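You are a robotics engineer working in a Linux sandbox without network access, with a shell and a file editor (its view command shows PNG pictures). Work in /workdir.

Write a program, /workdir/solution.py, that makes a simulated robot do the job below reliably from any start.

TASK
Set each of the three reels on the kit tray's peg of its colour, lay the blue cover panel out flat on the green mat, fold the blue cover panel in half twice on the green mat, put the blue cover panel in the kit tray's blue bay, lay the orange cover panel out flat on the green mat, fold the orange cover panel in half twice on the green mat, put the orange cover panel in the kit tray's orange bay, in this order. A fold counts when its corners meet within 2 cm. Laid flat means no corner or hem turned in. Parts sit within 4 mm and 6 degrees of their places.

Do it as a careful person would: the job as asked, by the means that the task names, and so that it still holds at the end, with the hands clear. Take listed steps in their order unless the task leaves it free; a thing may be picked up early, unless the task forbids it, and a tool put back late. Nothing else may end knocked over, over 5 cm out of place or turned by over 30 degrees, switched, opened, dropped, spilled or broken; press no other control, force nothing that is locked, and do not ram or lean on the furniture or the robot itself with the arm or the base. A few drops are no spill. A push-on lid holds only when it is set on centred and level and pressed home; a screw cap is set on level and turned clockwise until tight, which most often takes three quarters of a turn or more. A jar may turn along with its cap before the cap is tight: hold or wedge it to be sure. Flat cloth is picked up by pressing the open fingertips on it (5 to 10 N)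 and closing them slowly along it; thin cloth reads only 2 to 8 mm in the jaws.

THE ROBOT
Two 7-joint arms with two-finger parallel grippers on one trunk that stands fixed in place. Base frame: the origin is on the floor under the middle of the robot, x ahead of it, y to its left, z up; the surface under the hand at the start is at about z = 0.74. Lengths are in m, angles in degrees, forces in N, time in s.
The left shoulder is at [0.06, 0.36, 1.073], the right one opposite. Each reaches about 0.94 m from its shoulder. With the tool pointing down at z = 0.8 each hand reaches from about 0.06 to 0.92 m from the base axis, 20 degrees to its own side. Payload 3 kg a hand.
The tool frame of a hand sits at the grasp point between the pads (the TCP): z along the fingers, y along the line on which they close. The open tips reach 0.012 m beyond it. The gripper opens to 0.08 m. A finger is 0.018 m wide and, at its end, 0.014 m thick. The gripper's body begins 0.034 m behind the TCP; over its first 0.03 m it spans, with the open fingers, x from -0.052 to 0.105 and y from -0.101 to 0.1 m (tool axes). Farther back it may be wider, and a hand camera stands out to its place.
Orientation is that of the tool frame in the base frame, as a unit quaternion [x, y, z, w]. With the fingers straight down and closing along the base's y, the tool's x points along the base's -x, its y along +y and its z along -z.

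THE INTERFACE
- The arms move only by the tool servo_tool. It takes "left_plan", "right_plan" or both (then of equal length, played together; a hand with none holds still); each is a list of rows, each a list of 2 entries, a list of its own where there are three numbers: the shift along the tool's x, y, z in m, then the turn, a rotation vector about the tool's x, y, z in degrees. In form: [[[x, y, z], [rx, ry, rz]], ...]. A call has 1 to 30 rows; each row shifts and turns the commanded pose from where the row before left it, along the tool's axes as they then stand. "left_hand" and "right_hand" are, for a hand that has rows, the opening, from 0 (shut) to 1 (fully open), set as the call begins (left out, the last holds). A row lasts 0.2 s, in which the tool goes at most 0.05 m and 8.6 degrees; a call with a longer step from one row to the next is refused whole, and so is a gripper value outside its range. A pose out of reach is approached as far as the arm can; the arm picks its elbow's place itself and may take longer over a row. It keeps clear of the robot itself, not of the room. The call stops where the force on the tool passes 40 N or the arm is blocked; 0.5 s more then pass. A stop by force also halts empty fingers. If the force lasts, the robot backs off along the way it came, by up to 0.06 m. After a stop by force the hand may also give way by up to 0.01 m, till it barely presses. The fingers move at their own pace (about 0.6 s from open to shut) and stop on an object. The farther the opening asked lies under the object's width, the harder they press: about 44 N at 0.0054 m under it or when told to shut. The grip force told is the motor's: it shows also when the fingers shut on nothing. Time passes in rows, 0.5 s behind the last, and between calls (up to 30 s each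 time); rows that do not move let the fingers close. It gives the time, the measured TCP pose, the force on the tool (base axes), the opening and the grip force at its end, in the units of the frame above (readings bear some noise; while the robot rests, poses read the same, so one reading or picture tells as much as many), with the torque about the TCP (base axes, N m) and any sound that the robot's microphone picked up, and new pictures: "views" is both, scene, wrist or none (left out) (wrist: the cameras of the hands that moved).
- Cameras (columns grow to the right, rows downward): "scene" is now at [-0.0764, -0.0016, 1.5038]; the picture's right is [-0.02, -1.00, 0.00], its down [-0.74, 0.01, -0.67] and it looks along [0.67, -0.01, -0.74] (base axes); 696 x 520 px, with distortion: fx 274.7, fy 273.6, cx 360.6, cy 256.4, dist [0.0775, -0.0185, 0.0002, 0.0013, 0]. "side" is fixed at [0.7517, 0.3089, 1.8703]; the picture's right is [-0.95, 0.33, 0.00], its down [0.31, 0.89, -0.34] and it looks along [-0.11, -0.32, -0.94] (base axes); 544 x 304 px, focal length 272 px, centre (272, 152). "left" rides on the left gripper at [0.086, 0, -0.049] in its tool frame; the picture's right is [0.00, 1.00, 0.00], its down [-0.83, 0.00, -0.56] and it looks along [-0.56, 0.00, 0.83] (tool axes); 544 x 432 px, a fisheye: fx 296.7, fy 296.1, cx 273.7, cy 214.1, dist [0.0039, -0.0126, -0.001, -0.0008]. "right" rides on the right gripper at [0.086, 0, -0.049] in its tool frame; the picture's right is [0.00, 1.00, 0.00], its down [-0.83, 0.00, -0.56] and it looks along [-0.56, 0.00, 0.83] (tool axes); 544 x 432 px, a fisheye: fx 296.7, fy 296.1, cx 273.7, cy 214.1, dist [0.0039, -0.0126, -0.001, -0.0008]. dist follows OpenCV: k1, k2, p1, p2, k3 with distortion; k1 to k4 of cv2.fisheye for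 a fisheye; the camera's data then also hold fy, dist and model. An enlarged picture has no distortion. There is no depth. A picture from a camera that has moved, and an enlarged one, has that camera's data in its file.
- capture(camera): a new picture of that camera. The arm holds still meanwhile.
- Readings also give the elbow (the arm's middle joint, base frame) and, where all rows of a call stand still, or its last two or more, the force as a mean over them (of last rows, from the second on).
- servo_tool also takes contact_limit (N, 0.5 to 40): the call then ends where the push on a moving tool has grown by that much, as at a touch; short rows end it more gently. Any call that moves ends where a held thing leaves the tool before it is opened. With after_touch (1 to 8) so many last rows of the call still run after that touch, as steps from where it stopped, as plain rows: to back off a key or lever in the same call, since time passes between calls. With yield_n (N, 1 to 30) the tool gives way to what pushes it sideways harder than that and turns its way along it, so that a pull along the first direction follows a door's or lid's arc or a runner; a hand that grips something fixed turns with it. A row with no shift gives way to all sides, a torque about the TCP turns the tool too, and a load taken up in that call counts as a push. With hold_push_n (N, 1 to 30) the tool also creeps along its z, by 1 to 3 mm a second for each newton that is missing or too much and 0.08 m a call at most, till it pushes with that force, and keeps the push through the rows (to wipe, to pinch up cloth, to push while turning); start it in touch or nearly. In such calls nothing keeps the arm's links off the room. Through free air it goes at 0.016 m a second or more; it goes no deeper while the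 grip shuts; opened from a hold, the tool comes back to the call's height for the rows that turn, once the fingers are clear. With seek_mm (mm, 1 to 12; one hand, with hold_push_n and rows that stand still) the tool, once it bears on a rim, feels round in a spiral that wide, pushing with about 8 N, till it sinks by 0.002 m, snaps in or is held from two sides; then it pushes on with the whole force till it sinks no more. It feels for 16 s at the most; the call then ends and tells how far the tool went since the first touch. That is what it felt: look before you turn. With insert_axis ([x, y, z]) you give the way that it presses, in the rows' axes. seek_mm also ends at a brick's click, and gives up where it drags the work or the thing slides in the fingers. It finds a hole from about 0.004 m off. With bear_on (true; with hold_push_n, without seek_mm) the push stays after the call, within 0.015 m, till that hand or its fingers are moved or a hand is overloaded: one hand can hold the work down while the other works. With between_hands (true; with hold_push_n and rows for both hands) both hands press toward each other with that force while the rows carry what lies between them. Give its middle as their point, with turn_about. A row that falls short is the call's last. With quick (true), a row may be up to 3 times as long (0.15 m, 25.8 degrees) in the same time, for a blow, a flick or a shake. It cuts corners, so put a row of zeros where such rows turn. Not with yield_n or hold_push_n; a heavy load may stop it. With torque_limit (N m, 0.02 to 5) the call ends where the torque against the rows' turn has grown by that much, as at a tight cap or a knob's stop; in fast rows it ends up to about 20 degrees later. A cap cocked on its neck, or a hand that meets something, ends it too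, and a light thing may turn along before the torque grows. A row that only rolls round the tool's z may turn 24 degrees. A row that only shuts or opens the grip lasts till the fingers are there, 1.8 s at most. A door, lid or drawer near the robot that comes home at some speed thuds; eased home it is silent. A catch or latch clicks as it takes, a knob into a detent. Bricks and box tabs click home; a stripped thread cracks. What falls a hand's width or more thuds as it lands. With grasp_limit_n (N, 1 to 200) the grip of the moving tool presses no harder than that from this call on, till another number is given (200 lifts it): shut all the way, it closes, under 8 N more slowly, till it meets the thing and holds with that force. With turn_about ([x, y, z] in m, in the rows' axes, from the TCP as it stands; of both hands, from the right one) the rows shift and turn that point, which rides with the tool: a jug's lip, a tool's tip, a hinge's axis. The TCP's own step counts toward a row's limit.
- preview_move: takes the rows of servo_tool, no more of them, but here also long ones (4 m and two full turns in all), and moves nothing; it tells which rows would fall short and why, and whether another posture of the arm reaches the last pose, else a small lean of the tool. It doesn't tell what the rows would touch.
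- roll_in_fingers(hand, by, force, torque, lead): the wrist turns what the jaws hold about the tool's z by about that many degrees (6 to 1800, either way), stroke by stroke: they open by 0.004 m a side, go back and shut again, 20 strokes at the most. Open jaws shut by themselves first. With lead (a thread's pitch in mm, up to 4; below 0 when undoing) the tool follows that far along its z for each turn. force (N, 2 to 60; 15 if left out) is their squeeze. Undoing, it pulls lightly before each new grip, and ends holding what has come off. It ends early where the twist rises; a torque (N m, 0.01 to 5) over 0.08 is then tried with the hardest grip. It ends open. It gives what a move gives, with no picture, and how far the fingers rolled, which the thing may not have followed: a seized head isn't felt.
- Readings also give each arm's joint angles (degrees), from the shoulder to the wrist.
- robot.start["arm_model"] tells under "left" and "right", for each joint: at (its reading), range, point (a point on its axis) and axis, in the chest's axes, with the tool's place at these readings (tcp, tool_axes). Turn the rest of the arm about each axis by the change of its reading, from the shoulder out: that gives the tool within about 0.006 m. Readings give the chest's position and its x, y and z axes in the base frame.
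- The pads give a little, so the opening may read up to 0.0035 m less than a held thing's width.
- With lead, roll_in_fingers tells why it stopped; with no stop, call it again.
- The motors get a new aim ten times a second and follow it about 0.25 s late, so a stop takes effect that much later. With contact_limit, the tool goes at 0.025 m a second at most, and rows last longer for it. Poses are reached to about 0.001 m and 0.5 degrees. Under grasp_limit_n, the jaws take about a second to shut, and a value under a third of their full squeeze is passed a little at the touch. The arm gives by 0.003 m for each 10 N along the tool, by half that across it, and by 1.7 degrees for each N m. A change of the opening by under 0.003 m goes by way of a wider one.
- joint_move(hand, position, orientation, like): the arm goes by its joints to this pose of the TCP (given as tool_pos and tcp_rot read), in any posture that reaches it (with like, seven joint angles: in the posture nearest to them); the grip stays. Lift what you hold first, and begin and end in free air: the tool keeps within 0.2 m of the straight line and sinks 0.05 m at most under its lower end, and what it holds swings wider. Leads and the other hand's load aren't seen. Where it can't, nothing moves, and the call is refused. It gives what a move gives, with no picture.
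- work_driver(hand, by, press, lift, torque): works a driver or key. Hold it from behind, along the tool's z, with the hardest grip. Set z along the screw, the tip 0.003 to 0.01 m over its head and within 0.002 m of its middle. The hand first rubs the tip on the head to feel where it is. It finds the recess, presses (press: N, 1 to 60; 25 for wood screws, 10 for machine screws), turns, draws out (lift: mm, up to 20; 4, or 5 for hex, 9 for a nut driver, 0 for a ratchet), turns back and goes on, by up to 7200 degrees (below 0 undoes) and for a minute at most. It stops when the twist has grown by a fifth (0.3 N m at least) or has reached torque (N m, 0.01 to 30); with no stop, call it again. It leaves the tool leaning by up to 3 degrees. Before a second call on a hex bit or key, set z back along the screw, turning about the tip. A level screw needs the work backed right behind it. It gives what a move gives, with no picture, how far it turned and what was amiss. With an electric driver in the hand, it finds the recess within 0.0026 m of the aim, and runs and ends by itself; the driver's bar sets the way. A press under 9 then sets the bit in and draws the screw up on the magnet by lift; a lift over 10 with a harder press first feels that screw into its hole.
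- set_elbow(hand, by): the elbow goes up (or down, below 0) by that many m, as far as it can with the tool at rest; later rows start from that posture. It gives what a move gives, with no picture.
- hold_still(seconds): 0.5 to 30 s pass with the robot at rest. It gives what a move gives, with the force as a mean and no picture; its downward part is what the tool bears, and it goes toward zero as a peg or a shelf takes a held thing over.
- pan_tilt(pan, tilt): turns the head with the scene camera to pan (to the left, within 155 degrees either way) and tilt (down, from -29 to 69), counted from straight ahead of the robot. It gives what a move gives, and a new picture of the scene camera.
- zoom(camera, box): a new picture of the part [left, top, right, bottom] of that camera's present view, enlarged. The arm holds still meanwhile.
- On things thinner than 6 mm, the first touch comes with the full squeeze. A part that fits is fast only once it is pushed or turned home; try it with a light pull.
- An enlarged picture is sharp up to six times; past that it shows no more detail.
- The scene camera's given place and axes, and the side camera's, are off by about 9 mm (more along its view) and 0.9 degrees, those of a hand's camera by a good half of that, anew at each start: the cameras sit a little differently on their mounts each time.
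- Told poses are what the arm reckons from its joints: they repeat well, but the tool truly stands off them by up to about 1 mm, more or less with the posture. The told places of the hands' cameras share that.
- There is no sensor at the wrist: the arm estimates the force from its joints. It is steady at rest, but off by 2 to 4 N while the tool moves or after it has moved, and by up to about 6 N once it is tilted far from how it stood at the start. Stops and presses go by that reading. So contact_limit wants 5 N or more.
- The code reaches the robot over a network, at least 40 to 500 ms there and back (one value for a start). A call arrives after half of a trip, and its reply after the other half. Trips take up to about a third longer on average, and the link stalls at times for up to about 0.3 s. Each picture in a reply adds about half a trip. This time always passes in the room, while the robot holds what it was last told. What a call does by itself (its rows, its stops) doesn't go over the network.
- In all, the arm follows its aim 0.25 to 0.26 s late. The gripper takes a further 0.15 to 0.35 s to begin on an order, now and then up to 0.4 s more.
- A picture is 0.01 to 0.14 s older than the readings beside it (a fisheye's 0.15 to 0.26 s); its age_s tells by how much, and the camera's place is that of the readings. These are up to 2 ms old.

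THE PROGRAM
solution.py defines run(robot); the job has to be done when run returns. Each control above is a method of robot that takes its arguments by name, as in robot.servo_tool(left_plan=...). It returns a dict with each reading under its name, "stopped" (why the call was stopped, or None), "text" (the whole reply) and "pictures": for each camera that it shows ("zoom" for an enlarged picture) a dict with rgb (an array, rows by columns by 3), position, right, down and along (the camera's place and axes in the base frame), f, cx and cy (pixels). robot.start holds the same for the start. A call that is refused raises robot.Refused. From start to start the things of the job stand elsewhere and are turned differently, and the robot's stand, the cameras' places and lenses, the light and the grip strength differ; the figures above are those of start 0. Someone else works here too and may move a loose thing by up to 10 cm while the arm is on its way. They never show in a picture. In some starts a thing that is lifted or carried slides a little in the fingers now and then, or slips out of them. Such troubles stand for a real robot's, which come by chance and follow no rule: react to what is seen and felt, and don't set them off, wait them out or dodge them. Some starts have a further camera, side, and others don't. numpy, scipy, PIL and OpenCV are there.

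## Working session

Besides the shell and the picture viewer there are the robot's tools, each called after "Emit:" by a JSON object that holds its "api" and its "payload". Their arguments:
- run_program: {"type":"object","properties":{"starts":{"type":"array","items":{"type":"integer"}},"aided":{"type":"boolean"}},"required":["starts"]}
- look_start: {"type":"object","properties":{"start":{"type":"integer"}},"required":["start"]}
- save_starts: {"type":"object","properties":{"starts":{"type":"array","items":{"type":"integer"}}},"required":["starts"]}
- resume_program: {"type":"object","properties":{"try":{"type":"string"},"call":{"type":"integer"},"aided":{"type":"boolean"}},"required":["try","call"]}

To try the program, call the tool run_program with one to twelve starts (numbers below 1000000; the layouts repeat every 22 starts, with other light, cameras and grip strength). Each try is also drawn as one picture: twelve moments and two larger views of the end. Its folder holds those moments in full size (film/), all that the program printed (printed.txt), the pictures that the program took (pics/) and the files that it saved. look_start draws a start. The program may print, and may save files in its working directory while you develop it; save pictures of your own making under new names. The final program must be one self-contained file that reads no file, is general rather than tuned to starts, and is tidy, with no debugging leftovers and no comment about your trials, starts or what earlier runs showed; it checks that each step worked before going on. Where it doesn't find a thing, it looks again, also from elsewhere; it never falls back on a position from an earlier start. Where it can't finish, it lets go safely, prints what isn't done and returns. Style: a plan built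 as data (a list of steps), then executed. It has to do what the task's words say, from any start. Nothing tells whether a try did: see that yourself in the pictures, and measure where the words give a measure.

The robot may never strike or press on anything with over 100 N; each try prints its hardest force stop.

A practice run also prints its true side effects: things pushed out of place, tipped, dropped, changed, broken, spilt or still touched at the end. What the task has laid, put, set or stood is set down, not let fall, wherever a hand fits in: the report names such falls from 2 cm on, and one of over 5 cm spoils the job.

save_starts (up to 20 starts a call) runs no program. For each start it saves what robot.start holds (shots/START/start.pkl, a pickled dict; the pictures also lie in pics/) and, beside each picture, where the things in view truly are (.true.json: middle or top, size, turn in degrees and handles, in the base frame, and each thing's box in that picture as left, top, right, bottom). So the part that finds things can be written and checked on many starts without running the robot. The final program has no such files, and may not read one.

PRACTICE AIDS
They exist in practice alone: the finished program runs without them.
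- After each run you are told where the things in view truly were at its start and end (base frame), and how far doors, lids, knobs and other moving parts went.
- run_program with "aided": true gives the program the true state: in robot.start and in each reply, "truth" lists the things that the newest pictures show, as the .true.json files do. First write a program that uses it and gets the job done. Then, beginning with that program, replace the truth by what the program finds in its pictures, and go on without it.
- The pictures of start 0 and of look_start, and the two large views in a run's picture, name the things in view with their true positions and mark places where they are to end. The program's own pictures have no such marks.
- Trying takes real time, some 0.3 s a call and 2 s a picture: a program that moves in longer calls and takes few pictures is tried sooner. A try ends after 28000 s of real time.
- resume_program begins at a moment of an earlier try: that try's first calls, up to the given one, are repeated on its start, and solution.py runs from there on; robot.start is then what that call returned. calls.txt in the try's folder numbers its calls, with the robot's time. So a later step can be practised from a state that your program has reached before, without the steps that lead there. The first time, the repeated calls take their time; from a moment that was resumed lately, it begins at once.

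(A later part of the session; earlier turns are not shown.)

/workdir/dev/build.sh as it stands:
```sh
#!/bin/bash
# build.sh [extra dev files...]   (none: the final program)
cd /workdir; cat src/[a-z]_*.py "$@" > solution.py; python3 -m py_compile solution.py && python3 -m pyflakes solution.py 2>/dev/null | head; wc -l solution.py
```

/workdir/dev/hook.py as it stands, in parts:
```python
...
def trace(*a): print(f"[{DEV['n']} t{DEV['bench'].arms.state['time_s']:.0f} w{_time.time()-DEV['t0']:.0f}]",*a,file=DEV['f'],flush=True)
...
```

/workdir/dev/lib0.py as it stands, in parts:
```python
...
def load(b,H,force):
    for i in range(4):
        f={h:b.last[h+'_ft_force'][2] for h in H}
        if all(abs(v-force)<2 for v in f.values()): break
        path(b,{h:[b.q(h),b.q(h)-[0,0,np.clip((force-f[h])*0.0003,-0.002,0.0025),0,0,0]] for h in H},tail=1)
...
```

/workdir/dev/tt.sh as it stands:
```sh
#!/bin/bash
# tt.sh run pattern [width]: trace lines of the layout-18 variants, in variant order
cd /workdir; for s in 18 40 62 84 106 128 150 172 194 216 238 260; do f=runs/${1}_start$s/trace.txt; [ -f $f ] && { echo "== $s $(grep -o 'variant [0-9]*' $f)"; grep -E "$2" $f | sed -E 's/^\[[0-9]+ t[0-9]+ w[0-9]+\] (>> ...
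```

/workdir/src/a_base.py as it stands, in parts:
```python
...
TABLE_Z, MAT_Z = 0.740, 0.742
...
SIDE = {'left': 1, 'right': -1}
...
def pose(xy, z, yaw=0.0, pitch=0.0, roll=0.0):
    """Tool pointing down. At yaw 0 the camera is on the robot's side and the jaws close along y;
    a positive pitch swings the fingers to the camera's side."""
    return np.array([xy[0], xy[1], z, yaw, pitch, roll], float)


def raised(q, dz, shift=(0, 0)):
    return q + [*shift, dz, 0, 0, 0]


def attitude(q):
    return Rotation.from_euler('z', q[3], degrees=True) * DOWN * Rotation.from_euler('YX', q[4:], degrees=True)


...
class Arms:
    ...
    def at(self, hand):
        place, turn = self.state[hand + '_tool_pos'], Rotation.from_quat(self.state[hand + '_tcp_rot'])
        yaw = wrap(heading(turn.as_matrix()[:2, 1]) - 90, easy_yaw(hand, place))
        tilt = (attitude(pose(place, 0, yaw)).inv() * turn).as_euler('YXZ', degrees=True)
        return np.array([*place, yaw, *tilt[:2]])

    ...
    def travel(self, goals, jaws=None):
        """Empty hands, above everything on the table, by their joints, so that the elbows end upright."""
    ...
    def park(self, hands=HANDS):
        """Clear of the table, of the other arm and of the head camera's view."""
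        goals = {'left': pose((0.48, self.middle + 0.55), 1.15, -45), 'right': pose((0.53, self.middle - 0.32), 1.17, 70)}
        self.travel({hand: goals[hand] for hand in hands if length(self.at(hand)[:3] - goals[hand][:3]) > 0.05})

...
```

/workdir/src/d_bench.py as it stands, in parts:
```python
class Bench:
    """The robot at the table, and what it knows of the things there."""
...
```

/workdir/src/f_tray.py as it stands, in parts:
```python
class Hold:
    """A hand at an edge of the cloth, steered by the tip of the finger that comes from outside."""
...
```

```bash
cd /workdir
ls shots | tr '\n' ' '; ls shots/0 shots/0/pics 2>/dev/null; python3 - <<'E'
import json,glob
for s in range(22):
    f=glob.glob(f'/workdir/shots/{s}/**/*scene*.true.json',recursive=True)
    if not f: print(s,'none'); continue
    T=json.load(open(f[0]))
    T=T if isinstance(T,list) else T.get('things',T)
    d={t['name']:t for t in T}
    if s==0: print(json.dumps(T)[:2500])
    m=[t for n,t in d.items() if 'mat' in n][0]; tr=d.get('kit tray')
    print(s,{k:v for k,v in m.items() if k in('middle','top','turn')},{k:v for k,v in tr.items() if k in('middle','top','turn','turn_deg','yaw')})
E
grep -n "def fold1" -A32 dev/lib1.py; grep -n "def pinch" -A22 dev/lib1.py
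```

```text
0 1 10 106 11 12 128 13 14 15 150 16 17 172 18 19 194 2 20 21 216 22 23 238 260 3 4 40 5 6 62 7 8 84 9 shots/0:
pics
start.pkl

shots/0/pics:
000_left.json
000_left.png
000_left.true.json
000_right.json
000_right.png
000_right.true.json
000_scene.json
000_scene.png
000_scene.true.json
000_side.json
000_side.png
000_side.true.json
[{"name": "kit tray", "centre": [0.657, -0.388, 0.775], "size": [0.236, 0.412, 0.07], "yaw": 120.0, "tilt": 0, "foot_top_z": [0.74, 0.81], "box": [402, 207, 529, 301]}, {"name": "orange thread reel", "centre": [0.601, -0.057, 0.767], "size": [0.036, 0.036, 0.05], "yaw": 143.0, "tilt": 0, "foot_top_z": [0.742, 0.792], "box": [368, 250, 378, 267]}, {"name": "blue thread reel", "centre": [0.888, -0.082, 0.765], "size": [0.036, 0.036, 0.05], "yaw": -56.0, "tilt": 0, "foot_top_z": [0.74, 0.79], "box": [371, 203, 379, 217]}, {"name": "elastic reel", "centre": [0.875, 0.017, 0.757], "size": [0.05, 0.05, 0.034], "yaw": 139.0, "tilt": 0, "foot_top_z": [0.74, 0.774], "box": [346, 207, 358, 220]}, {"name": "blue cover panel", "centre": [0.517, 0.331, 0.74], "corners": [[0.664, 0.491, 0.741], [0.384, 0.517, 0.737], [0.377, 0.177, 0.711], [0.642, 0.15, 0.742]], "top_z": 0.743, "own_corners": [[0.384, 0.517, 0.737], [0.377, 0.177, 0.711], [0.642, 0.15, 0.742], [0.664, 0.491, 0.741]], "lies_open": 1.0, "box": [192, 255, 318, 325]}, {"name": "green mat", "top": [0.59, 0.015, 0.742], "size": [0.39, 0.32], "yaw": -90.0}, {"name": "kit tray's blue bay", "top": [0.757, -0.331, 0.744], "size": [0.23, 0.175], "yaw": 120.0}, {"name": "orange cover panel", "centre": [0.797, 0.333, 0.741], "corners": [[0.959, 0.171, 0.74], [0.925, 0.51, 0.74], [0.644, 0.49, 0.743], [0.678, 0.152, 0.742]], "top_z": 0.744, "own_corners": [[0.959, 0.171, 0.74], [0.925, 0.51, 0.74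], [0.644, 0.49, 0.743], [0.678, 0.152, 0.742]], "lies_open": 1.0, "box": [227, 206, 319, 258]}, {"name": "kit tray's orange bay", "top": [0.557, -0.446, 0.744], "size": [0.23, 0.175], "yaw": 120.0}]
0 {'top': [0.59, 0.015, 0.742]} {'yaw': 120.0}
1 {'top': [0.44, -0.135, 0.742]} {'yaw': -100.0}
2 {'top': [0.44, 0.065, 0.742]} {'yaw': 68.0}
3 {'top': [0.54, -0.035, 0.742]} {'yaw': -4.0}
4 {'top': [0.49, 0.015, 0.742]} {'yaw': 113.0}
5 {'top': [0.54, -0.035, 0.742]} {'yaw': 96.0}
6 {'top': [0.44, -0.035, 0.742]} {'yaw': -95.0}
7 {'top': [0.44, -0.035, 0.742]} {'yaw': 106.0}
8 {'top': [0.54, -0.035, 0.742]} {'yaw': -91.0}
9 {'top': [0.49, 0.015, 0.742]} {'yaw': -132.0}
10 {'top': [0.59, -0.085, 0.742]} {'yaw': 92.0}
11 {'top': [0.49, 0.015, 0.742]} {'yaw': -100.0}
12 {'top': [0.49, -0.085, 0.742]} {'yaw': -97.0}
13 {'top': [0.49, 0.015, 0.742]} {'yaw': -80.0}
14 {'top': [0.49, 0.015, 0.742]} {'yaw': 93.0}
15 {'top': [0.49, 0.015, 0.742]} {'yaw': -173.0}
16 {'top': [0.49, 0.015, 0.742]} {'yaw': -98.0}
17 {'top': [0.49, 0.015, 0.742]} {'yaw': 113.0}
18 {'top': [0.49, -0.085, 0.742]} {'yaw': 93.0}
19 {'top': [0.54, -0.035, 0.742]} {'yaw': 16.0}
20 {'top': [0.59, 0.015, 0.742]} {'yaw': 117.0}
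21 {'top': [0.49, 0.015, 0.742]} {'yaw': -97.0}
119:def fold1(b,mat,sg,PT=8,shift=0.0,name='blue cover panel'):
120-    """sg: side (+1 left) on which the open edge ends; left near, right far"""
121-    C=corners(b,name); C=C[np.argsort(C[:,0])]; N=C[:2].mean(0); F=C[2:].mean(0); e=unit(F-N); a=ang(e); n=np.array([-e[1],e[0]])
122-    R=F-0.018*e+sg*shift*n; L=N+0.018*e+sg*shift*n; d=np.linalg.norm(L-R)/2; z=0.7553+lean(PT)
123-    b.move(left=[P(L+[-0.03,0.1],0.87,a,-PT)],right=[P(R+[0.03,-0.1],0.87,a+180,-PT)])
124-    pinch(b,dict(left=P(L,z,a,-PT),right=P(R,z,a+180,-PT)))
125-    way=[(0,0.80),(0,0.915),(-0.10,0.92),(-0.06,0.885),(0.06,0.77),(0.075,0.76)]
126-    b.move(left=[P(mat+[-d,-sg*y],z,0,-PT) for y,z in way],right=[P(mat+[d,-sg*y],z,180,-PT) for y,z in way],step=0.025)
127-    b.still(BOTH,1,left_hand=0.3,right_hand=0.3)
128-    b.rel(BOTH,[0,-sg*0.04,0.005],step=0.015)
129-    b.rel(BOTH,[0,0,0.04])
130-    park(b,mat)
131-def fold2(b,mat,sg,PS=15,line=0.003,bulge=0.0065,name='blue cover panel',w=0.055):
132-    C=np.array(T(b,name)['own_corners']); C=C[np.argsort(C[:,0])]
133-    A=C[:2,:2].mean(0); B=C[2:,:2].mean(0); M=(A+B)/2; u=unit(B-A); n=np.array([-u[1],u[0]])*sg; a=ang(u)
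134-    K=corners(b,name); bot=K[[1,2]]
135-    out=((bot-M)@n).mean(); print('bottom sticks out',round(2*out,4))
136-    off=0.009*np.cos(np.radians(PS))-0.012*np.sin(np.radians(PS))
137-    S=M+n*(out+bulge-line-off); Q=M-n*0.150; hs,hq=('left','right') if sg>0 else ('right','left')
138-    yaw=dict(left=-90,right=90); pit={hs:-PS,hq:-8}; pos={hs:S,hq:Q}
139-    b.move(**{h:[P(pos[h]+[0,0.04*SIDE[h]],0.87,a+yaw[h],pit[h])] for h in BOTH})
140-    pinch(b,{hs:P(S,0.7553+lean(PS),a+yaw[hs],-PS),hq:P(Q,0.756+lean(8),a+yaw[hq],-8)},w=w,mid=lambda:b.zoom(hs,[150,240,394,432]))
141-    c=(S+Q)/2; d=np.linalg.norm(S-Q)/2
142-    way=[(0,0.80),(0,0.885),(-0.08,0.89),(-0.05,0.86),(0.05,0.772),(0.065,0.762)]
143-    mv=lambda way: b.move(**{h:[P(c+[-x,d*SIDE[h]],z,yaw[h],pit[h]) for x,z in way] for h in BOTH},step=0.025)
144-    mv(way[:2]); b.cap(hs); b.truth(name,'lifted')
145-    mv(way[2:])
146-    b.still(BOTH,1,left_hand=0.3,right_hand=0.3)
147-    b.rel(BOTH,[-0.04,0,0.005],step=0.015)
148-    b.rel(BOTH,[0,0,0.04])
149-    park(b,mat)
150-def prefix(b,mat):
151-    O=np.array(T(b,'orange cover panel')['centre'][:2]); C=corners(b)
--
162:def fold1(b,mat,sg=1,PT=8,shift=0.002,name='blue cover panel',cy=0.0):
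163-    C=corners(b,name); C=C[np.argsort(C[:,0])]; N=C[:2].mean(0); F=C[2:].mean(0); e=unit(F-N); a=ang(e); n=np.array([-e[1],e[0]])
164-    R=F-0.006*e+sg*shift*n; L=N+0.024*e+sg*shift*n; d=np.linalg.norm(L-R)/2; z=0.7553+lean(PT)
165-    b.move(left=[P(L+[-0.03,0.1],0.87,a,-PT)],right=[P(R+[0.03,-0.1],0.87,a+180,-PT)])
166-    pinch(b,dict(left=P(L,z,a,-PT),right=P(R,z,a+180,-PT)))
167-    way=[(0,0.80),(0,0.915),(-0.14,0.92),(-0.10,0.885),(0.03,0.78),(0.07,0.765)]
168-    b.move(left=[P(mat+[-d+0.008,cy-sg*y],z,0,-PT) for y,z in way],right=[P(mat+[d+0.008,cy-sg*y],z,180,-PT) for y,z in way],step=0.025)
169-    letgo(b,BOTH)
170-    park(b,mat)
171-def scoop(b,G,depth=0.046,gap=0.009,roll=1.7,stage=0.009,z=0.7544,end=0.0):
172-    """G: hand -> (edge point, inward normal, yaw, pitch)"""
173-    H=list(G); w=depth+gap
174-    def q(h,x,r=roll):
175-        edge,n,yaw,pitch=G[h]; sgn=np.sign(rot(P([0,0],0,yaw)).as_matrix()[:2,1]@n)
176-        return P(edge+n*(depth-x/2),z+lean(pitch)+(w/2+0.007)*np.sin(np.radians(roll)),yaw,pitch,-sgn*r)
177-    seat(b,{h:q(h,w) for h in H},w); log=[fmt(b,H)]
178-    xs=np.linspace(w,0,int(round(w/stage))+1)
179-    for x0,x in zip(xs[:-1],xs[1:]):
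180-        r=path(b,{h:[q(h,x0),q(h,x)] for h in H},tail=1,**hands(H,max(x,end))); log.append(fmt(b,H))
181-        if r['stopped'] and x>0: sink(b,{h:0.002 for h in H},n=3)
182-    b.still(H,2,**hands(H,end)); log.append(fmt(b,H))
183-    print('SCOOP',*log,f'[{b.n}]',flush=True)
184-def pat(b,h,p,yaw,z,w=0.0):
185-    b.move(**{h:[P(p,0.80,yaw)]},**hands([h],w)); b.move(**{h:[P(p,z+0.004,yaw),P(p,z,yaw)]},step=0.008,tail=2); b.rel([h],[0,0,0.04])
186-def R2(a): return Rot.from_euler('z',a,degrees=True).as_matrix()[:2,:2]
187-def seat(b,poses,w,pre=0.0023,f=8):
188-    H=list(poses)
189-    b.move(**{h:[up(q,0.05),up(q,0.02)] for h,q in poses.items()},**hands(H,w))
190-    elbows(b,H)
191-    b.move(**{h:[up(q,0.007),up(q,0.002)] for h,q in poses.items()})
192-    sink(b,{h:b.q(h)[2]-q[2]+pre+(f-8)*0.0003 for h,q in poses.items()})
193-    for i in range(2):
194-        if all(f-2.5<=b.fz(h)<=f+3 for h in H): break
--
245:def fold1(b,mat,an=0.002,af=0.002,PT=8,name=BLUE,over=0.028):
246-    C=corners(b,name); C=C[np.argsort(C[:,0])]; N=C[:2].mean(0); F=C[2:].mean(0); e=unit(F-N); n=np.array([-e[1],e[0]])
247-    R=F-0.006*e+af*n; L=N+0.024*e+an*n; d=np.linalg.norm(L-R)/2; z=0.7553+lean(PT); c=(L+R)/2; a=ang(L-R)%360
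248-    both(b,[pair(c,d+0.02,a-20,0.87)])
249-    pinch(b,pair(c,d,a,z))
250-    end=mat+[-0.015,0.195+over-0.156]
251-    both(b,[pair(c,d,a,0.80),pair(c,d,a,0.94)]+[pair(c+(end+[0,0.1]-c)*k/6,d,a*(1-k/6),0.945) for k in range(1,7)],step=0.03)
252-    both(b,[pair(end+[0,y],d,0,z) for y,z in [(0.21,0.92),(0.17,0.885),(0.04,0.78),(0,0.765)]],step=0.025)
253-    letgo(b,BOTH)
254-    both(b,[pair(end,d,0,0.88),pair(end+[0.03,0.05],0.25,90,0.98)])
255-def fold2(b,mat,name=BLUE,table=False,f=8,w=0.055,PT=8,q=0.150):
256-    C=corners(b,name); C=C[np.argsort(C[:,0])]; A=C[:2].mean(0); B=C[2:].mean(0); M=(A+B)/2; u=unit(B-A); n=np.array([-u[1],u[0]]); a=ang(n)
257-    d=(q-0.018)/2; c=M-n*(0.018+d); zt=0.7540+lean(PT)
258-    both(b,[pair(c,d+0.04,a,0.87)])
259-    G=pair(c,d,a,zt)
260-    if table:
261-        pinch(b,dict(left=G['left']),w,f); c=c+n*0.145; G=pair(c,d,a,zt)
262-        b.move(left=[up(b.q('left'),0.004),up(G['left'],0.002)],step=0.015); b.cap('left'); b.truth(name,'dragged')
263-        b.move(right=[up(G['right'],0.08)]); pinch(b,dict(right=G['right']),w,f)
264-    else:
265-        G['right'][2]+=0.002; pinch(b,G,w,f)
266-    b.zoom('left',[130,150,414,432]); b.zoom('right',[130,150,414,432]); b.truth(name,'pinched')
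267-    end=mat+[0.07,0.03]
268-    both(b,[pair(c,d,a,0.80),pair(c,d,a,0.90),pair(end-[0.1,0],d,90,0.91)],step=0.025); b.cap('scene'); stack(b,name,'hang')
269-    both(b,[pair(end-[x,0],d,90,z) for x,z in [(0.18,0.89),(0.145,0.86),(0.035,0.778),(0,0.766)]],step=0.025)
270-    b.cap('left'); stack(b,name,'held')
271-    letgo(b,BOTH); both(b,[pair(end,d,90,0.88),pair(end,0.3,90,0.98)])
272-def carry(b,mat,name=BLUE,depth=0.04,**kw):
273-    h='right'; K=corners(b,name).mean(0); b.cap('scene'); bay=T(b,"kit tray's blue bay"); c=np.array(bay['top'][:2]); out=unit(c-np.array(T(b,'kit tray')['centre'][:2]))
274-    n=np.array([-1.,0]); E=K+[0.135,-0.083]; yaw=90; L=0.137; turn=ang(out); m=R2(turn)@n
275-    b.move(right=[P(E,0.86,yaw)])
276-    scoop(b,h,E,n,yaw,depth=depth,roll=2.4,**kw); b.zoom(h,[130,150,414,432]); stack(b,name,'scooped')
277-    g=b.q(h)[:2]; y2=yaw+turn; F=L-depth; e=c-m*(L/2-depth+0.002)
105:def pinch(b,poses,w=0.055,limit=12,mid=None):
106-    H=list(poses); seat(b,poses,w); log=[fmt(b,H)]
107-    if mid:
108-        b.still(H,1,grasp_limit_n=limit,**hands(H,w/2)); log.append(fmt(b,H)); mid()
109-    b.still(H,1,grasp_limit_n=limit,**hands(H,0)); log.append(fmt(b,H))
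110-    b.still(H,2,grasp_limit_n=200,**hands(H,0)); log.append(fmt(b,H))
111-    print('PINCH',*log,'elb',*[np.round(b.last[h+'_elbow'][1:],2).tolist() for h in H],f'[{b.n}]',flush=True)
112-def drag(b,h,p,yaw,d,dyaw=0,z=0.7533,force=6,speed=0.1):
113-    b.move(**{h:[P(p,0.83,yaw)],h+'_hand':1.0})
114-    seat(b,{h:P(p,z,yaw)},0.08,0.001)
115-    b.rel([h],[d[0],d[1],0,dyaw], step=speed*0.2, hold_push_n=force)
116-    b.rel([h],[0,0,0.06])
117-def park(b, mat):
118-    b.move(left=[np.r_[b.q('left')[:2],0.88,b.q('left')[3:]],P([mat[0]+0.05,mat[1]+0.33],1.0,-90)], right=[np.r_[b.q('right')[:2],0.88,b.q('right')[3:]],P([mat[0]+0.05,mat[1]-0.3],1.0,90)])
119-def fold1(b,mat,sg,PT=8,shift=0.0,name='blue cover panel'):
120-    """sg: side (+1 left) on which the open edge ends; left near, right far"""
121-    C=corners(b,name); C=C[np.argsort(C[:,0])]; N=C[:2].mean(0); F=C[2:].mean(0); e=unit(F-N); a=ang(e); n=np.array([-e[1],e[0]])
122-    R=F-0.018*e+sg*shift*n; L=N+0.018*e+sg*shift*n; d=np.linalg.norm(L-R)/2; z=0.7553+lean(PT)
123-    b.move(left=[P(L+[-0.03,0.1],0.87,a,-PT)],right=[P(R+[0.03,-0.1],0.87,a+180,-PT)])
124-    pinch(b,dict(left=P(L,z,a,-PT),right=P(R,z,a+180,-PT)))
125-    way=[(0,0.80),(0,0.915),(-0.10,0.92),(-0.06,0.885),(0.06,0.77),(0.075,0.76)]
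126-    b.move(left=[P(mat+[-d,-sg*y],z,0,-PT) for y,z in way],right=[P(mat+[d,-sg*y],z,180,-PT) for y,z in way],step=0.025)
127-    b.still(BOTH,1,left_hand=0.3,right_hand=0.3)
--
236:def pinch(b,poses,w=0.055,f=8):
237-    H=list(poses); seat(b,poses,w,f=f); log=[fmt(b,H)]
238-    b.still(H,1,grasp_limit_n=1.5*f,**hands(H,0)); log.append(fmt(b,H))
239-    b.still(H,2,grasp_limit_n=200,**hands(H,0)); log.append(fmt(b,H))
240-    print('PINCH',*log,f'[{b.n}]',flush=True)
241-def pair(c,d,a,z,PT=8):
242-    """left hand at angle a from centre c, right opposite, cameras outward"""
243-    e=R2(a)[:,0]; return dict(left=P(c+d*e,z,a-180,-PT),right=P(c-d*e,z,a,-PT))
244-def both(b,ways,**kw): return b.move(left=[w['left'] for w in ways],right=[w['right'] for w in ways],**kw)
245-def fold1(b,mat,an=0.002,af=0.002,PT=8,name=BLUE,over=0.028):
246-    C=corners(b,name); C=C[np.argsort(C[:,0])]; N=C[:2].mean(0); F=C[2:].mean(0); e=unit(F-N); n=np.array([-e[1],e[0]])
247-    R=F-0.006*e+af*n; L=N+0.024*e+an*n; d=np.linalg.norm(L-R)/2; z=0.7553+lean(PT); c=(L+R)/2; a=ang(L-R)%360
248-    both(b,[pair(c,d+0.02,a-20,0.87)])
249-    pinch(b,pair(c,d,a,z))
250-    end=mat+[-0.015,0.195+over-0.156]
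251-    both(b,[pair(c,d,a,0.80),pair(c,d,a,0.94)]+[pair(c+(end+[0,0.1]-c)*k/6,d,a*(1-k/6),0.945) for k in range(1,7)],step=0.03)
252-    both(b,[pair(end+[0,y],d,0,z) for y,z in [(0.21,0.92),(0.17,0.885),(0.04,0.78),(0,0.765)]],step=0.025)
253-    letgo(b,BOTH)
254-    both(b,[pair(end,d,0,0.88),pair(end+[0.03,0.05],0.25,90,0.98)])
255-def fold2(b,mat,name=BLUE,table=False,f=8,w=0.055,PT=8,q=0.150):
256-    C=corners(b,name); C=C[np.argsort(C[:,0])]; A=C[:2].mean(0); B=C[2:].mean(0); M=(A+B)/2; u=unit(B-A); n=np.array([-u[1],u[0]]); a=ang(n)
257-    d=(q-0.018)/2; c=M-n*(0.018+d); zt=0.7540+lean(PT)
258-    both(b,[pair(c,d+0.04,a,0.87)])
```

```bash
cd /workdir && for r in 065 067; do dev/tt.sh $r "^.{0,30}(pinch l|above blue)" 150 | awk '/^==/{c=0;print;next} c<2{print;c++}' | paste - - - | sed -E 's/above blue @[^|]*\|//; s/y[0-9-]+ r0/r0/g' | cut -c1-200; done
```

```text
== 18 variant 0	pinch l:-113,2,14 r0.55 F9 w1.9 r:138,2,14 r0.63 F6 w1.9	== 40 variant 1
pinch l:-113,1,14 r0.55 F5 w1.9 r:138,4,14 r0.63 F7 w1.8	== 62 variant 2	pinch l:-116,2,14 r0.54 F10 w1.9 r:135,6,14 r0.63 F7 w1.9
== 84 variant 3	pinch l:-114,3,15 r0.54 F7 w1.8 r:135,4,15 r0.63 F5 w1.8	 H near -9,4 far -8,-1 ang 0.2 top12
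== 106 variant 4	pinch l:-112,5,14 r0.54 F12 w1.7 r:137,5,15 r0.63 F5 w2.0	 H near -8,7 far -8,-3 ang -1.4 top25
== 128 variant 5	pinch l:-115,-0,15 r0.55 F6 w1.8 r:136,8,14 r0.63 F4 w1.8	 H near 10,8 far 12,-15 ang 0.8 top15
== 150 variant 6	pinch l:-115,2,14 r0.54 F9 w2.0 r:136,6,15 r0.63 F8 w2.0	 H near -8,4 far -7,0 ang 0.2 top14
== 172 variant 7	pinch l:-113,1,15 r0.55 F2 w1.8 r:136,7,15 r0.63 F9 w2.0	 H near -9,6 far -10,1 ang -2.0 top21
== 194 variant 8	pinch l:-116,2,14 r0.54 F5 w1.6 r:134,6,15 r0.63 F8 w8.6	 H near -1,5 far -1,-14 ang 0.6 top21
== 216 variant 9	pinch l:-115,3,14 r0.54 F28 w1.9 r:136,6,14 r0.63 F5 w1.9	 H near -8,5 far -8,0 ang 0.4 top12
== 238 variant 10	pinch l:-113,2,15 r0.55 F23 w1.8 r:138,3,14 r0.63 F6 w1.8	 H near -8,5 far -7,-0 ang -0.2 top13
== 260 variant 11	pinch l:-115,3,14 r0.54 F4 w1.8 r:135,10,14 r0.63 F4 w1.8	 H near 11,6 far 15,-17 ang 0.8 top15
== 18 variant 0	pinch l:-122,-5,14 r0.55 F3 w8.4 r:125,15,14 r0.63 F8 w3.0	 H near 0,19 far -1,-3 ang 0.6 top26
== 40 variant 1	pinch l:-113,5,14 r0.54 F1 w1.8 r:137,1,14 r0.63 F6 w1.8	 H near -4,9 far -4,0 ang 1.2 top14
== 62 variant 2	pinch l:-114,3,14 r0.54 F4 w1.9 r:139,4,14 r0.63 F4 w1.9	 H near -7,5 far -8,0 ang 0.0 top13
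== 84 variant 3	pinch l:-116,2,15 r0.54 F2 w1.8 r:135,7,15 r0.63 F6 w1.8	 H near -8,4 far -8,0 ang 0.0 top13
== 106 variant 4	pinch l:-113,3,14 r0.54 F3 w2.0 r:136,6,14 r0.63 F7 w2.0	 H near -6,9 far -6,-4 ang -1.8 top21
== 128 variant 5	pinch l:-113,4,14 r0.54 F2 w1.8 r:138,4,14 r0.63 F7 w1.8	 H near -5,8 far -5,0 ang 1.2 top13
== 150 variant 6	pinch l:-113,3,15 r0.54 F6 w2.0 r:138,4,15 r0.63 F5 w2.0	 H near -18,3 far -16,11 ang -2.2 top14
== 172 variant 7	pinch l:-109,9,14 r0.54 F7 w1.8 r:141,3,15 r0.64 F7 w1.8	 H near -11,4 far -11,3 ang 0.0 top13
== 194 variant 8	pinch l:-112,2,14 r0.55 F8 w2.0 r:136,4,14 r0.63 F4 w1.6	 H near -17,-9 far -16,-1 ang 0.6 top14
== 216 variant 9	pinch l:-114,3,15 r0.54 F4 w9.7 r:137,5,14 r0.63 F6 w1.9	 H near -13,0 far -14,-4 ang 0.4 top24
== 238 variant 10	== 260 variant 11	pinch l:-113,3,14 r0.54 F5 w1.8 r:136,7,14 r0.63 F7 w1.8
 H near -10,6 far -11,3 ang -2.2 top25		
```

```bash
cd /workdir && cat > dev/y6.py <<'E'


def preview(arms,goals):
    rows={}
    for hand,way in goals.items():
        way=[arms.at(hand)]+list(way); rows[hand+'_plan']=[]
        for a,b in zip(way[:-1],way[1:]):
            back=attitude(a).inv(); rows[hand+'_plan'].append([back.apply(b[:3]-a[:3]).tolist(),(back*attitude(b)).as_rotvec(degrees=True).tolist()])
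    return arms.robot.preview_move(**rows)['text']

def run(robot):
    bench=Bench(robot); arms=bench.arms
    mat=np.array([t for t in robot.start['truth'] if t['name']=='green mat'][0]['top'][:2]); bench.mat=mat; arms.middle=mat[1]; arms.park()
    xe=mat[0]-0.19; first=True
    for dy in (-0.17,-0.10,-0.03,0.03):
        yc=mat[1]+dy
        for pl,pr in ((-13,-13),(0,-26),(-26,0)):
            H={'left':Hold(np.array([xe,yc+0.151]),0,-90,pl,TABLE_Z),'right':Hold(np.array([xe,yc+0.02]),0,90,pr,TABLE_Z)}
            if pl==-13:
                try: arms.travel({h:raised(o.pose(0.1,0.16,0),0,(0,0.05*SIDE[h])) for h,o in H.items()},jaws=0.06)
                except Trouble as t: trace('travel',t)
            out=[]
            for lean in (25,35,50):
                t=preview(arms,{h:[o.pose(0.04,0.10,lean/2,0.06),o.pose(-0.03,0.03,lean,0.06),o.pose(-0.03,-0.025,lean,0.06),o.pose(-0.005,-0.025,lean,0.06)] for h,o in H.items()})
                trace(f'mat {mat} dy {dy} p {pl},{pr} lean {lean}:',t.replace(chr(10),' ')[:420])
E
dev/build.sh dev/hook.py dev/y6.py
```

```text
1227 solution.py
```

Emit:
{"api": "run_program", "payload": {"starts": [1,2,6,18], "aided": true}}

```text
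start 1: the program ran to its end; ended at 23 s after 47 calls; force stops 0; side effects: none; picture: runs/068_start1/film.png
truly, at the start (base frame, m): kit tray middle [0.573, -0.367, 0.777], turned -100.0 degrees; orange thread reel middle [0.483, 0.008, 0.767], turned 112.0 degrees; blue thread reel middle [0.779, -0.116, 0.765], turned -84.0 degrees; elastic reel middle [0.687, -0.154, 0.757], turned 28.0 degrees; blue cover panel middle [0.36, 0.196, 0.739], its own corners [[0.226, 0.366, 0.705], [0.232, 0.026, 0.718], [0.503, 0.03, 0.742], [0.488, 0.371, 0.742]], 100% lying open; green mat top [0.44, -0.135, 0.742], turned -90.0 degrees; kit tray's blue bay top [0.459, -0.348, 0.746], turned -100.0 degrees; orange cover panel middle [0.593, 0.208, 0.741], its own corners [[0.777, 0.072, 0.74], [0.693, 0.402, 0.74], [0.418, 0.341, 0.743], [0.502, 0.011, 0.742]], 100% lying open; kit tray's orange bay top [0.687, -0.386, 0.745], turned -100.0 degrees
truly, at the end (base frame, m): kit tray middle [0.573, -0.367, 0.777], turned -100.0 degrees; orange thread reel middle [0.483, 0.008, 0.767], turned 112.0 degrees; blue thread reel middle [0.779, -0.116, 0.765], turned -84.0 degrees; elastic reel middle [0.687, -0.154, 0.757], turned 28.0 degrees; blue cover panel middle [0.36, 0.196, 0.739], its own corners [[0.226, 0.366, 0.705], [0.232, 0.026, 0.718], [0.503, 0.03, 0.742], [0.488, 0.371, 0.742]], 100% lying open; green mat top [0.44, -0.135, 0.742], turned -90.0 degrees; kit tray's blue bay top [0.459, -0.348, 0.746], turned -100.0 degrees; orange cover panel middle [0.593, 0.208, 0.741], its own corners [[0.777, 0.072, 0.74], [0.693, 0.402, 0.74], [0.418, 0.341, 0.743], [0.502, 0.011, 0.742]], 100% lying open; kit tray's orange bay top [0.687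, -0.386, 0.745], turned -100.0 degrees

start 2: the program ran to its end; ended at 22 s after 47 calls; force stops 0; side effects: none; picture: runs/068_start2/film.png
truly, at the start (base frame, m): kit tray middle [0.556, -0.322, 0.775], turned 68.0 degrees; orange thread reel middle [0.707, -0.012, 0.765], turned -157.0 degrees; blue thread reel middle [0.518, 0.053, 0.767], turned -137.0 degrees; elastic reel middle [0.524, -0.054, 0.759], turned 80.0 degrees; blue cover panel middle [0.36, 0.404, 0.739], its own corners [[0.219, 0.562, 0.695], [0.236, 0.224, 0.735], [0.516, 0.25, 0.744], [0.473, 0.589, 0.741]], 100% lying open; green mat top [0.44, 0.065, 0.742], turned -90.0 degrees; kit tray's blue bay top [0.663, -0.365, 0.744], turned 68.0 degrees; orange cover panel middle [0.611, 0.384, 0.741], its own corners [[0.788, 0.239, 0.74], [0.721, 0.573, 0.74], [0.443, 0.525, 0.742], [0.511, 0.191, 0.742]], 100% lying open; kit tray's orange bay top [0.449, -0.279, 0.744], turned 68.0 degrees
truly, at the end (base frame, m): kit tray middle [0.556, -0.322, 0.775], turned 68.0 degrees; orange thread reel middle [0.707, -0.012, 0.765], turned -157.0 degrees; blue thread reel middle [0.518, 0.053, 0.767], turned -137.0 degrees; elastic reel middle [0.524, -0.054, 0.759], turned 80.0 degrees; blue cover panel middle [0.36, 0.404, 0.739], its own corners [[0.219, 0.562, 0.695], [0.236, 0.224, 0.735], [0.516, 0.25, 0.744], [0.473, 0.589, 0.741]], 100% lying open; green mat top [0.44, 0.065, 0.742], turned -90.0 degrees; kit tray's blue bay top [0.663, -0.365, 0.744], turned 68.0 degrees; orange cover panel middle [0.611, 0.384, 0.741], its own corners [[0.788, 0.239, 0.74], [0.721, 0.573, 0.74], [0.443, 0.525, 0.742], [0.511, 0.191, 0.742]], 100% lying open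; kit tray's orange bay top [0.449, -0.279, 0.744], turned 68.0 degrees

start 6: the program ran to its end; ended at 23 s after 47 calls; force stops 0; side effects: none; picture: runs/068_start6/film.png
truly, at the start (base frame, m): kit tray middle [0.602, -0.413, 0.775], turned -95.0 degrees; orange thread reel middle [0.634, -0.15, 0.765], turned 151.0 degrees; blue thread reel middle [0.659, -0.08, 0.765], turned -173.0 degrees; elastic reel middle [0.727, 0.016, 0.757], turned 134.0 degrees; blue cover panel middle [0.361, 0.309, 0.739], its own corners [[0.219, 0.458, 0.688], [0.246, 0.123, 0.738], [0.524, 0.163, 0.74], [0.465, 0.499, 0.741]], 100% lying open; green mat top [0.44, -0.035, 0.742], turned -90.0 degrees; kit tray's blue bay top [0.487, -0.403, 0.744], turned -95.0 degrees; orange cover panel middle [0.625, 0.292, 0.741], its own corners [[0.743, 0.096, 0.74], [0.793, 0.433, 0.74], [0.515, 0.482, 0.741], [0.466, 0.145, 0.742]], 100% lying open; kit tray's orange bay top [0.717, -0.423, 0.744], turned -95.0 degrees
truly, at the end (base frame, m): kit tray middle [0.602, -0.413, 0.775], turned -95.0 degrees; orange thread reel middle [0.634, -0.15, 0.765], turned 151.0 degrees; blue thread reel middle [0.659, -0.08, 0.765], turned -173.0 degrees; elastic reel middle [0.727, 0.016, 0.757], turned 134.0 degrees; blue cover panel middle [0.361, 0.309, 0.739], its own corners [[0.219, 0.458, 0.688], [0.246, 0.123, 0.738], [0.524, 0.163, 0.74], [0.465, 0.499, 0.741]], 100% lying open; green mat top [0.44, -0.035, 0.742], turned -90.0 degrees; kit tray's blue bay top [0.487, -0.403, 0.744], turned -95.0 degrees; orange cover panel middle [0.625, 0.292, 0.741], its own corners [[0.743, 0.096, 0.74], [0.793, 0.433, 0.74], [0.515, 0.482, 0.741], [0.466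, 0.145, 0.742]], 100% lying open; kit tray's orange bay top [0.717, -0.423, 0.744], turned -95.0 degrees

start 18: the program ran to its end; ended at 23 s after 47 calls; force stops 0; side effects: none; picture: runs/068_start18/film.png
truly, at the start (base frame, m): kit tray middle [0.573, -0.461, 0.775], turned 93.0 degrees; orange thread reel middle [0.721, -0.237, 0.765], turned -95.0 degrees; blue thread reel middle [0.789, -0.08, 0.765], turned 156.0 degrees; elastic reel middle [0.707, -0.064, 0.757], turned -94.0 degrees; blue cover panel middle [0.401, 0.231, 0.738], its own corners [[0.272, 0.398, 0.693], [0.281, 0.058, 0.713], [0.547, 0.068, 0.742], [0.524, 0.409, 0.741]], 98% lying open; green mat top [0.49, -0.085, 0.742], turned -90.0 degrees; kit tray's blue bay top [0.688, -0.454, 0.744], turned 93.0 degrees; orange cover panel middle [0.664, 0.266, 0.741], its own corners [[0.789, 0.074, 0.74], [0.827, 0.413, 0.74], [0.548, 0.452, 0.741], [0.51, 0.113, 0.743]], 100% lying open; kit tray's orange bay top [0.458, -0.467, 0.744], turned 93.0 degrees
truly, at the end (base frame, m): kit tray middle [0.573, -0.461, 0.775], turned 93.0 degrees; orange thread reel middle [0.721, -0.237, 0.765], turned -95.0 degrees; blue thread reel middle [0.789, -0.08, 0.765], turned 156.0 degrees; elastic reel middle [0.707, -0.064, 0.757], turned -94.0 degrees; blue cover panel middle [0.401, 0.231, 0.738], its own corners [[0.272, 0.398, 0.693], [0.281, 0.058, 0.713], [0.547, 0.068, 0.742], [0.524, 0.409, 0.741]], 98% lying open; green mat top [0.49, -0.085, 0.742], turned -90.0 degrees; kit tray's blue bay top [0.688, -0.454, 0.744], turned 93.0 degrees; orange cover panel middle [0.664, 0.266, 0.741], its own corners [[0.789, 0.074, 0.74], [0.827, 0.413,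 0.74], [0.548, 0.452, 0.741], [0.51, 0.113, 0.743]], 100% lying open; kit tray's orange bay top [0.458, -0.467, 0.744], turned 93.0 degrees
```

```bash
cd /workdir && grep -v " jm " runs/068_start18/trace.txt | head -8 | cut -c1-500; echo; grep -v " jm " runs/068_start1/trace.txt | head -6 | cut -c1-500
```

```text
[5 t12 w11] mat [ 0.49  -0.085] dy -0.17 p -13,-13 lean 25: right hand would fall short: row 2, 3 (row 2: the arm would meet the robot's body; short by 0.025 m and 3.0 degrees; another posture of the arm reaches the last pose)
[5 t12 w12] mat [ 0.49  -0.085] dy -0.17 p -13,-13 lean 35: right hand would fall short: row 2, 3, 4 (row 2: the arm would meet the robot's body; short by 0.054 m and 10.0 degrees; no clear posture reaches the last pose from here; it does with the tool turned by [-9.0, -9.0, -8.0] degrees about the base axes)
[5 t12 w13] mat [ 0.49  -0.085] dy -0.17 p -13,-13 lean 50: left hand would fall short: row 3, 4 (row 3: the arm would meet the robot's body; short by 0.032 m and 0.0 degrees; no clear posture reaches the last pose from here; it does with the tool turned by [0.0, 15.0, -3.0] degrees about the base axes) right hand would fall short: row 2, 3, 4 (row 2: the arm would meet the robot's body; short by 0.081 m and 20.0 degrees; no clear posture reaches the last pose from here; it d
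[5 t12 w13] mat [ 0.49  -0.085] dy -0.17 p 0,-26 lean 25: right hand would fall short: row 2, 3, 4 (row 2: the arm would meet the robot's body; short by 0.013 m and 2.0 degrees; another posture of the arm reaches the last pose)
[5 t12 w15] mat [ 0.49  -0.085] dy -0.17 p 0,-26 lean 35: right hand would fall short: row 2, 3, 4 (row 2: joint 4, 7 at its end (1 is at the shoulder); short by 0.032 m and 6.0 degrees; no clear posture reaches the last pose from here; it does with the tool turned by [-12.0, 4.0, -8.0] degrees about the base axes)
[5 t12 w15] mat [ 0.49  -0.085] dy -0.17 p 0,-26 lean 50: left hand would fall short: row 3, 4 (row 3: the arm would meet the robot's body; short by 0.033 m and 0.0 degrees; no clear posture reaches the last pose from here; it does with the tool turned by [0.0, 15.0, 0.0] degrees about the base axes) right hand would fall short: row 2, 3, 4 (row 2: joint 4, 7 at its end (1 is at the shoulder); short by 0.064 m and 15.0 degrees; no clear posture reaches the last pose from he
[5 t12 w16] mat [ 0.49  -0.085] dy -0.17 p -26,0 lean 25: every row is in reach
[5 t12 w17] mat [ 0.49  -0.085] dy -0.17 p -26,0 lean 35: every row is in reach

[5 t12 w12] mat [ 0.44  -0.135] dy -0.17 p -13,-13 lean 25: left hand would fall short: row 1, 2, 3, 4 (row 1: the arm would meet the other arm; short by 0.005 m and 1.0 degrees; no clear posture reaches the last pose from here; it does with the tool turned by [0.0, 15.0, -3.0] degrees about the base axes) right hand would fall short: row 1, 2, 3, 4 (row 1: joint 4 at its end (1 is at the shoulder); short by 0.049 m and 7.0 degrees; no clear posture reaches the last pose from
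[5 t12 w13] mat [ 0.44  -0.135] dy -0.17 p -13,-13 lean 35: left hand would fall short: row 2 (row 2: the arm would meet the other arm; short by 0.091 m and 16.0 degrees; no clear posture reaches the last pose from here; it does with the tool turned by [0.0, 29.0, -7.0] degrees about the base axes) right hand would fall short: row 1, 2, 3, 4 (row 1: joint 4 at its end (1 is at the shoulder); short by 0.056 m and 13.0 degrees; no clear posture reaches the last pose from here; 
[5 t12 w13] mat [ 0.44  -0.135] dy -0.17 p -13,-13 lean 50: left hand would fall short: row 1, 2, 3 (row 1: the arm would meet the other arm; short by 0.034 m and 10.0 degrees; no clear posture reaches the last pose from here; it does with the tool turned by [0.0, 29.0, -7.0] degrees about the base axes) right hand would fall short: row 1, 2, 3, 4 (row 1: joint 4 at its end (1 is at the shoulder); short by 0.06 m and 19.0 degrees; no clear posture reaches the last pose from h
[5 t12 w14] mat [ 0.44  -0.135] dy -0.17 p 0,-26 lean 25: left hand would fall short: row 3, 4 (row 3: the arm would meet the robot's body; short by 0.014 m and 0.0 degrees; no clear posture reaches the last pose from here; it does with the tool turned by [0.0, 15.0, 0.0] degrees about the base axes) right hand would fall short: row 1, 2, 3, 4 (row 1: joint 4 at its end (1 is at the shoulder); short by 0.047 m and 11.0 degrees; no clear posture reaches the last pose from he
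[5 t12 w15] mat [ 0.44  -0.135] dy -0.17 p 0,-26 lean 35: left hand would fall short: row 3, 4 (row 3: the arm would meet the robot's body; short by 0.027 m and 0.0 degrees; no clear posture reaches the last pose from here; it does with the tool turned by [0.0, 15.0, 0.0] degrees about the base axes) right hand would fall short: row 1, 2, 3, 4 (row 1: joint 4 at its end (1 is at the shoulder); short by 0.051 m and 15.0 degrees; no clear posture reaches the last pose from he
[5 t12 w15] mat [ 0.44  -0.135] dy -0.17 p 0,-26 lean 50: left hand would fall short: row 2 (row 2: the arm would meet the other arm; short by 0.093 m and 23.0 degrees; no clear posture reaches the last pose from here; it does with the tool turned by [0.0, 30.0, 0.0] degrees about the base axes) right hand would fall short: row 1, 2, 3, 4 (row 1: joint 4 at its end (1 is at the shoulder); short by 0.056 m and 21.0 degrees; no clear posture reaches the last pose from here)
```

```bash
cd /workdir && cat > dev/pv.py <<'E'
import re,sys,glob
for f in sorted(glob.glob(f'/workdir/runs/{sys.argv[1]}_start*/trace.txt')):
    rows={}
    for l in open(f):
        m=re.search(r'mat (\[.*?\]) dy (\S+) p (\S+) lean (\d+): (.*)',l)
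        if not m: continue
        s=''
        for h,why,sh in re.findall(r'(left|right) hand would fall short: .*?\(row \d: (.*?); short by ([\d.]+)',m[5]):
            s+=h[0].upper()+('b' if 'body' in why else 'a' if 'other arm' in why else 'j')+str(round(float(sh)*1000))
        rows.setdefault((m[1],m[2]),[]).append(f"{s or 'OK':9s}")
    for k,v in rows.items(): print(k[0],f'{k[1]:6s}',' | '.join(' '.join(v[i:i+3]) for i in range(0,len(v),3)))
    print()
E
python3 dev/pv.py 068
```

```text
[ 0.44  -0.135] -0.17  La5Rj49   La91Rj56  La34Rj60  | Lb14Rj47  Lb27Rj51  La93Rj56  | Lb16Rj51  Lb29Rj59  La48Rj65 
[ 0.44  -0.135] -0.1   Lb15Rj32  Lb27Rj44  Lb4Rj52   | Lb14Rj39  Lb27Rj47  Lb48Rj54  | Lj38Rb31  Lb29Rj33  Lb10Rj51 
[ 0.44  -0.135] -0.03  Lb15Rb15  Lb27Rb27  Lb48Rb48  | Lb14Rb42  Lb27Rb64  Lb48Rb91  | Lb16Rb14  Lj84Rj37  Lj5Rb49  
[ 0.44  -0.135] 0.03   Lj21Rb15  Lb27Rb27  Lb48Rb48  | Lb14Rb16  Lb28Rb29  Lb48Rb48  | Lb16Rb14  Lb29Rb28  Lb48Rb48 

[ 0.49  -0.085] -0.17  Rb25      Rb54      Lb32Rb81  | Rb13      Rj32      Lb33Rj64  | OK        OK        Lb32Rj40 
[ 0.49  -0.085] -0.1   OK        OK        Lb32Rb32  | Rj17      Rj12      Lb32Rb32  | Lj36      Lj56      Lj81Rb32 
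[ 0.49  -0.085] -0.03  OK        OK        Lb32Rb32  | OK        Rb3       Lb32Rb32  | OK        Lb3       Lb32Rb32 
[ 0.49  -0.085] 0.03   OK        OK        Lb32Rb32  | OK        Rb3       Lb33Rb32  | OK        Lb3       Lb32Rb32 

[0.44  0.065] -0.17  Lj23Rb15  Lb27Rb27  Lb48Rb48  | Lb14Rb16  Lb28Rb29  Lb48Rb48  | Lb16Rb14  Lb29Rb28  Lb47Rb49 
[0.44  0.065] -0.1   Lb14Rb15  Lb26Rb27  Lb47Rb48  | Lb12Rb16  Lb26Rb29  Lb47Rb48  | Lb15Rb14  Lb28Rb28  Lb46Rb49 
[0.44  0.065] -0.03  Lb52Rb15  Lb70Rb28  Lj42Rb48  | Lb96Rb16  Lb26Rb34  Lb48Rb14  | Lb37Rb14  Lj34Rb27  Lj47Rb49 
[0.44  0.065] 0.03   Lj46Rb15  Lj51Ra36  Lj59Rb48  | Lj38Rb16  Lj52Rb29  Lj60Rb48  | Lj47Rb14  Lj51Rb27  Lj56Rb49 

[ 0.44  -0.035] -0.17  Lb14Rb52  Lb26Rb68  Lb48Rj41  | Lb14Rb37  Lb26Rb66  Lb48Rj46  | Lb15Rb14  Lb28Rb28  Lb13Rb49 
[ 0.44  -0.035] -0.1   Lb16Rb15  Lb28Rb27  La30Rb48  | Lb15Rb16  Lb28Rb29  Lb49Rb48  | Lb17Rb14  Lb30Rb28  Lb48Rb49 
[ 0.44  -0.035] -0.03  Lb14Rj24  Lb27Rb27  Lb48Rb48  | Lb12Rb16  Lb26Rb29  Lb48Rb48  | Lb16Rb14  Lb28Rb28  Lb47Rb49 
[ 0.44  -0.035] 0.03   Lb15Rb15  Lb29Rb27  Lb48Rb48  | Lb15Rb16  Lb29Rb29  Lb49Rb20  | Lb42Rb14  Lb64Rb27  Lb91Rb49 
```

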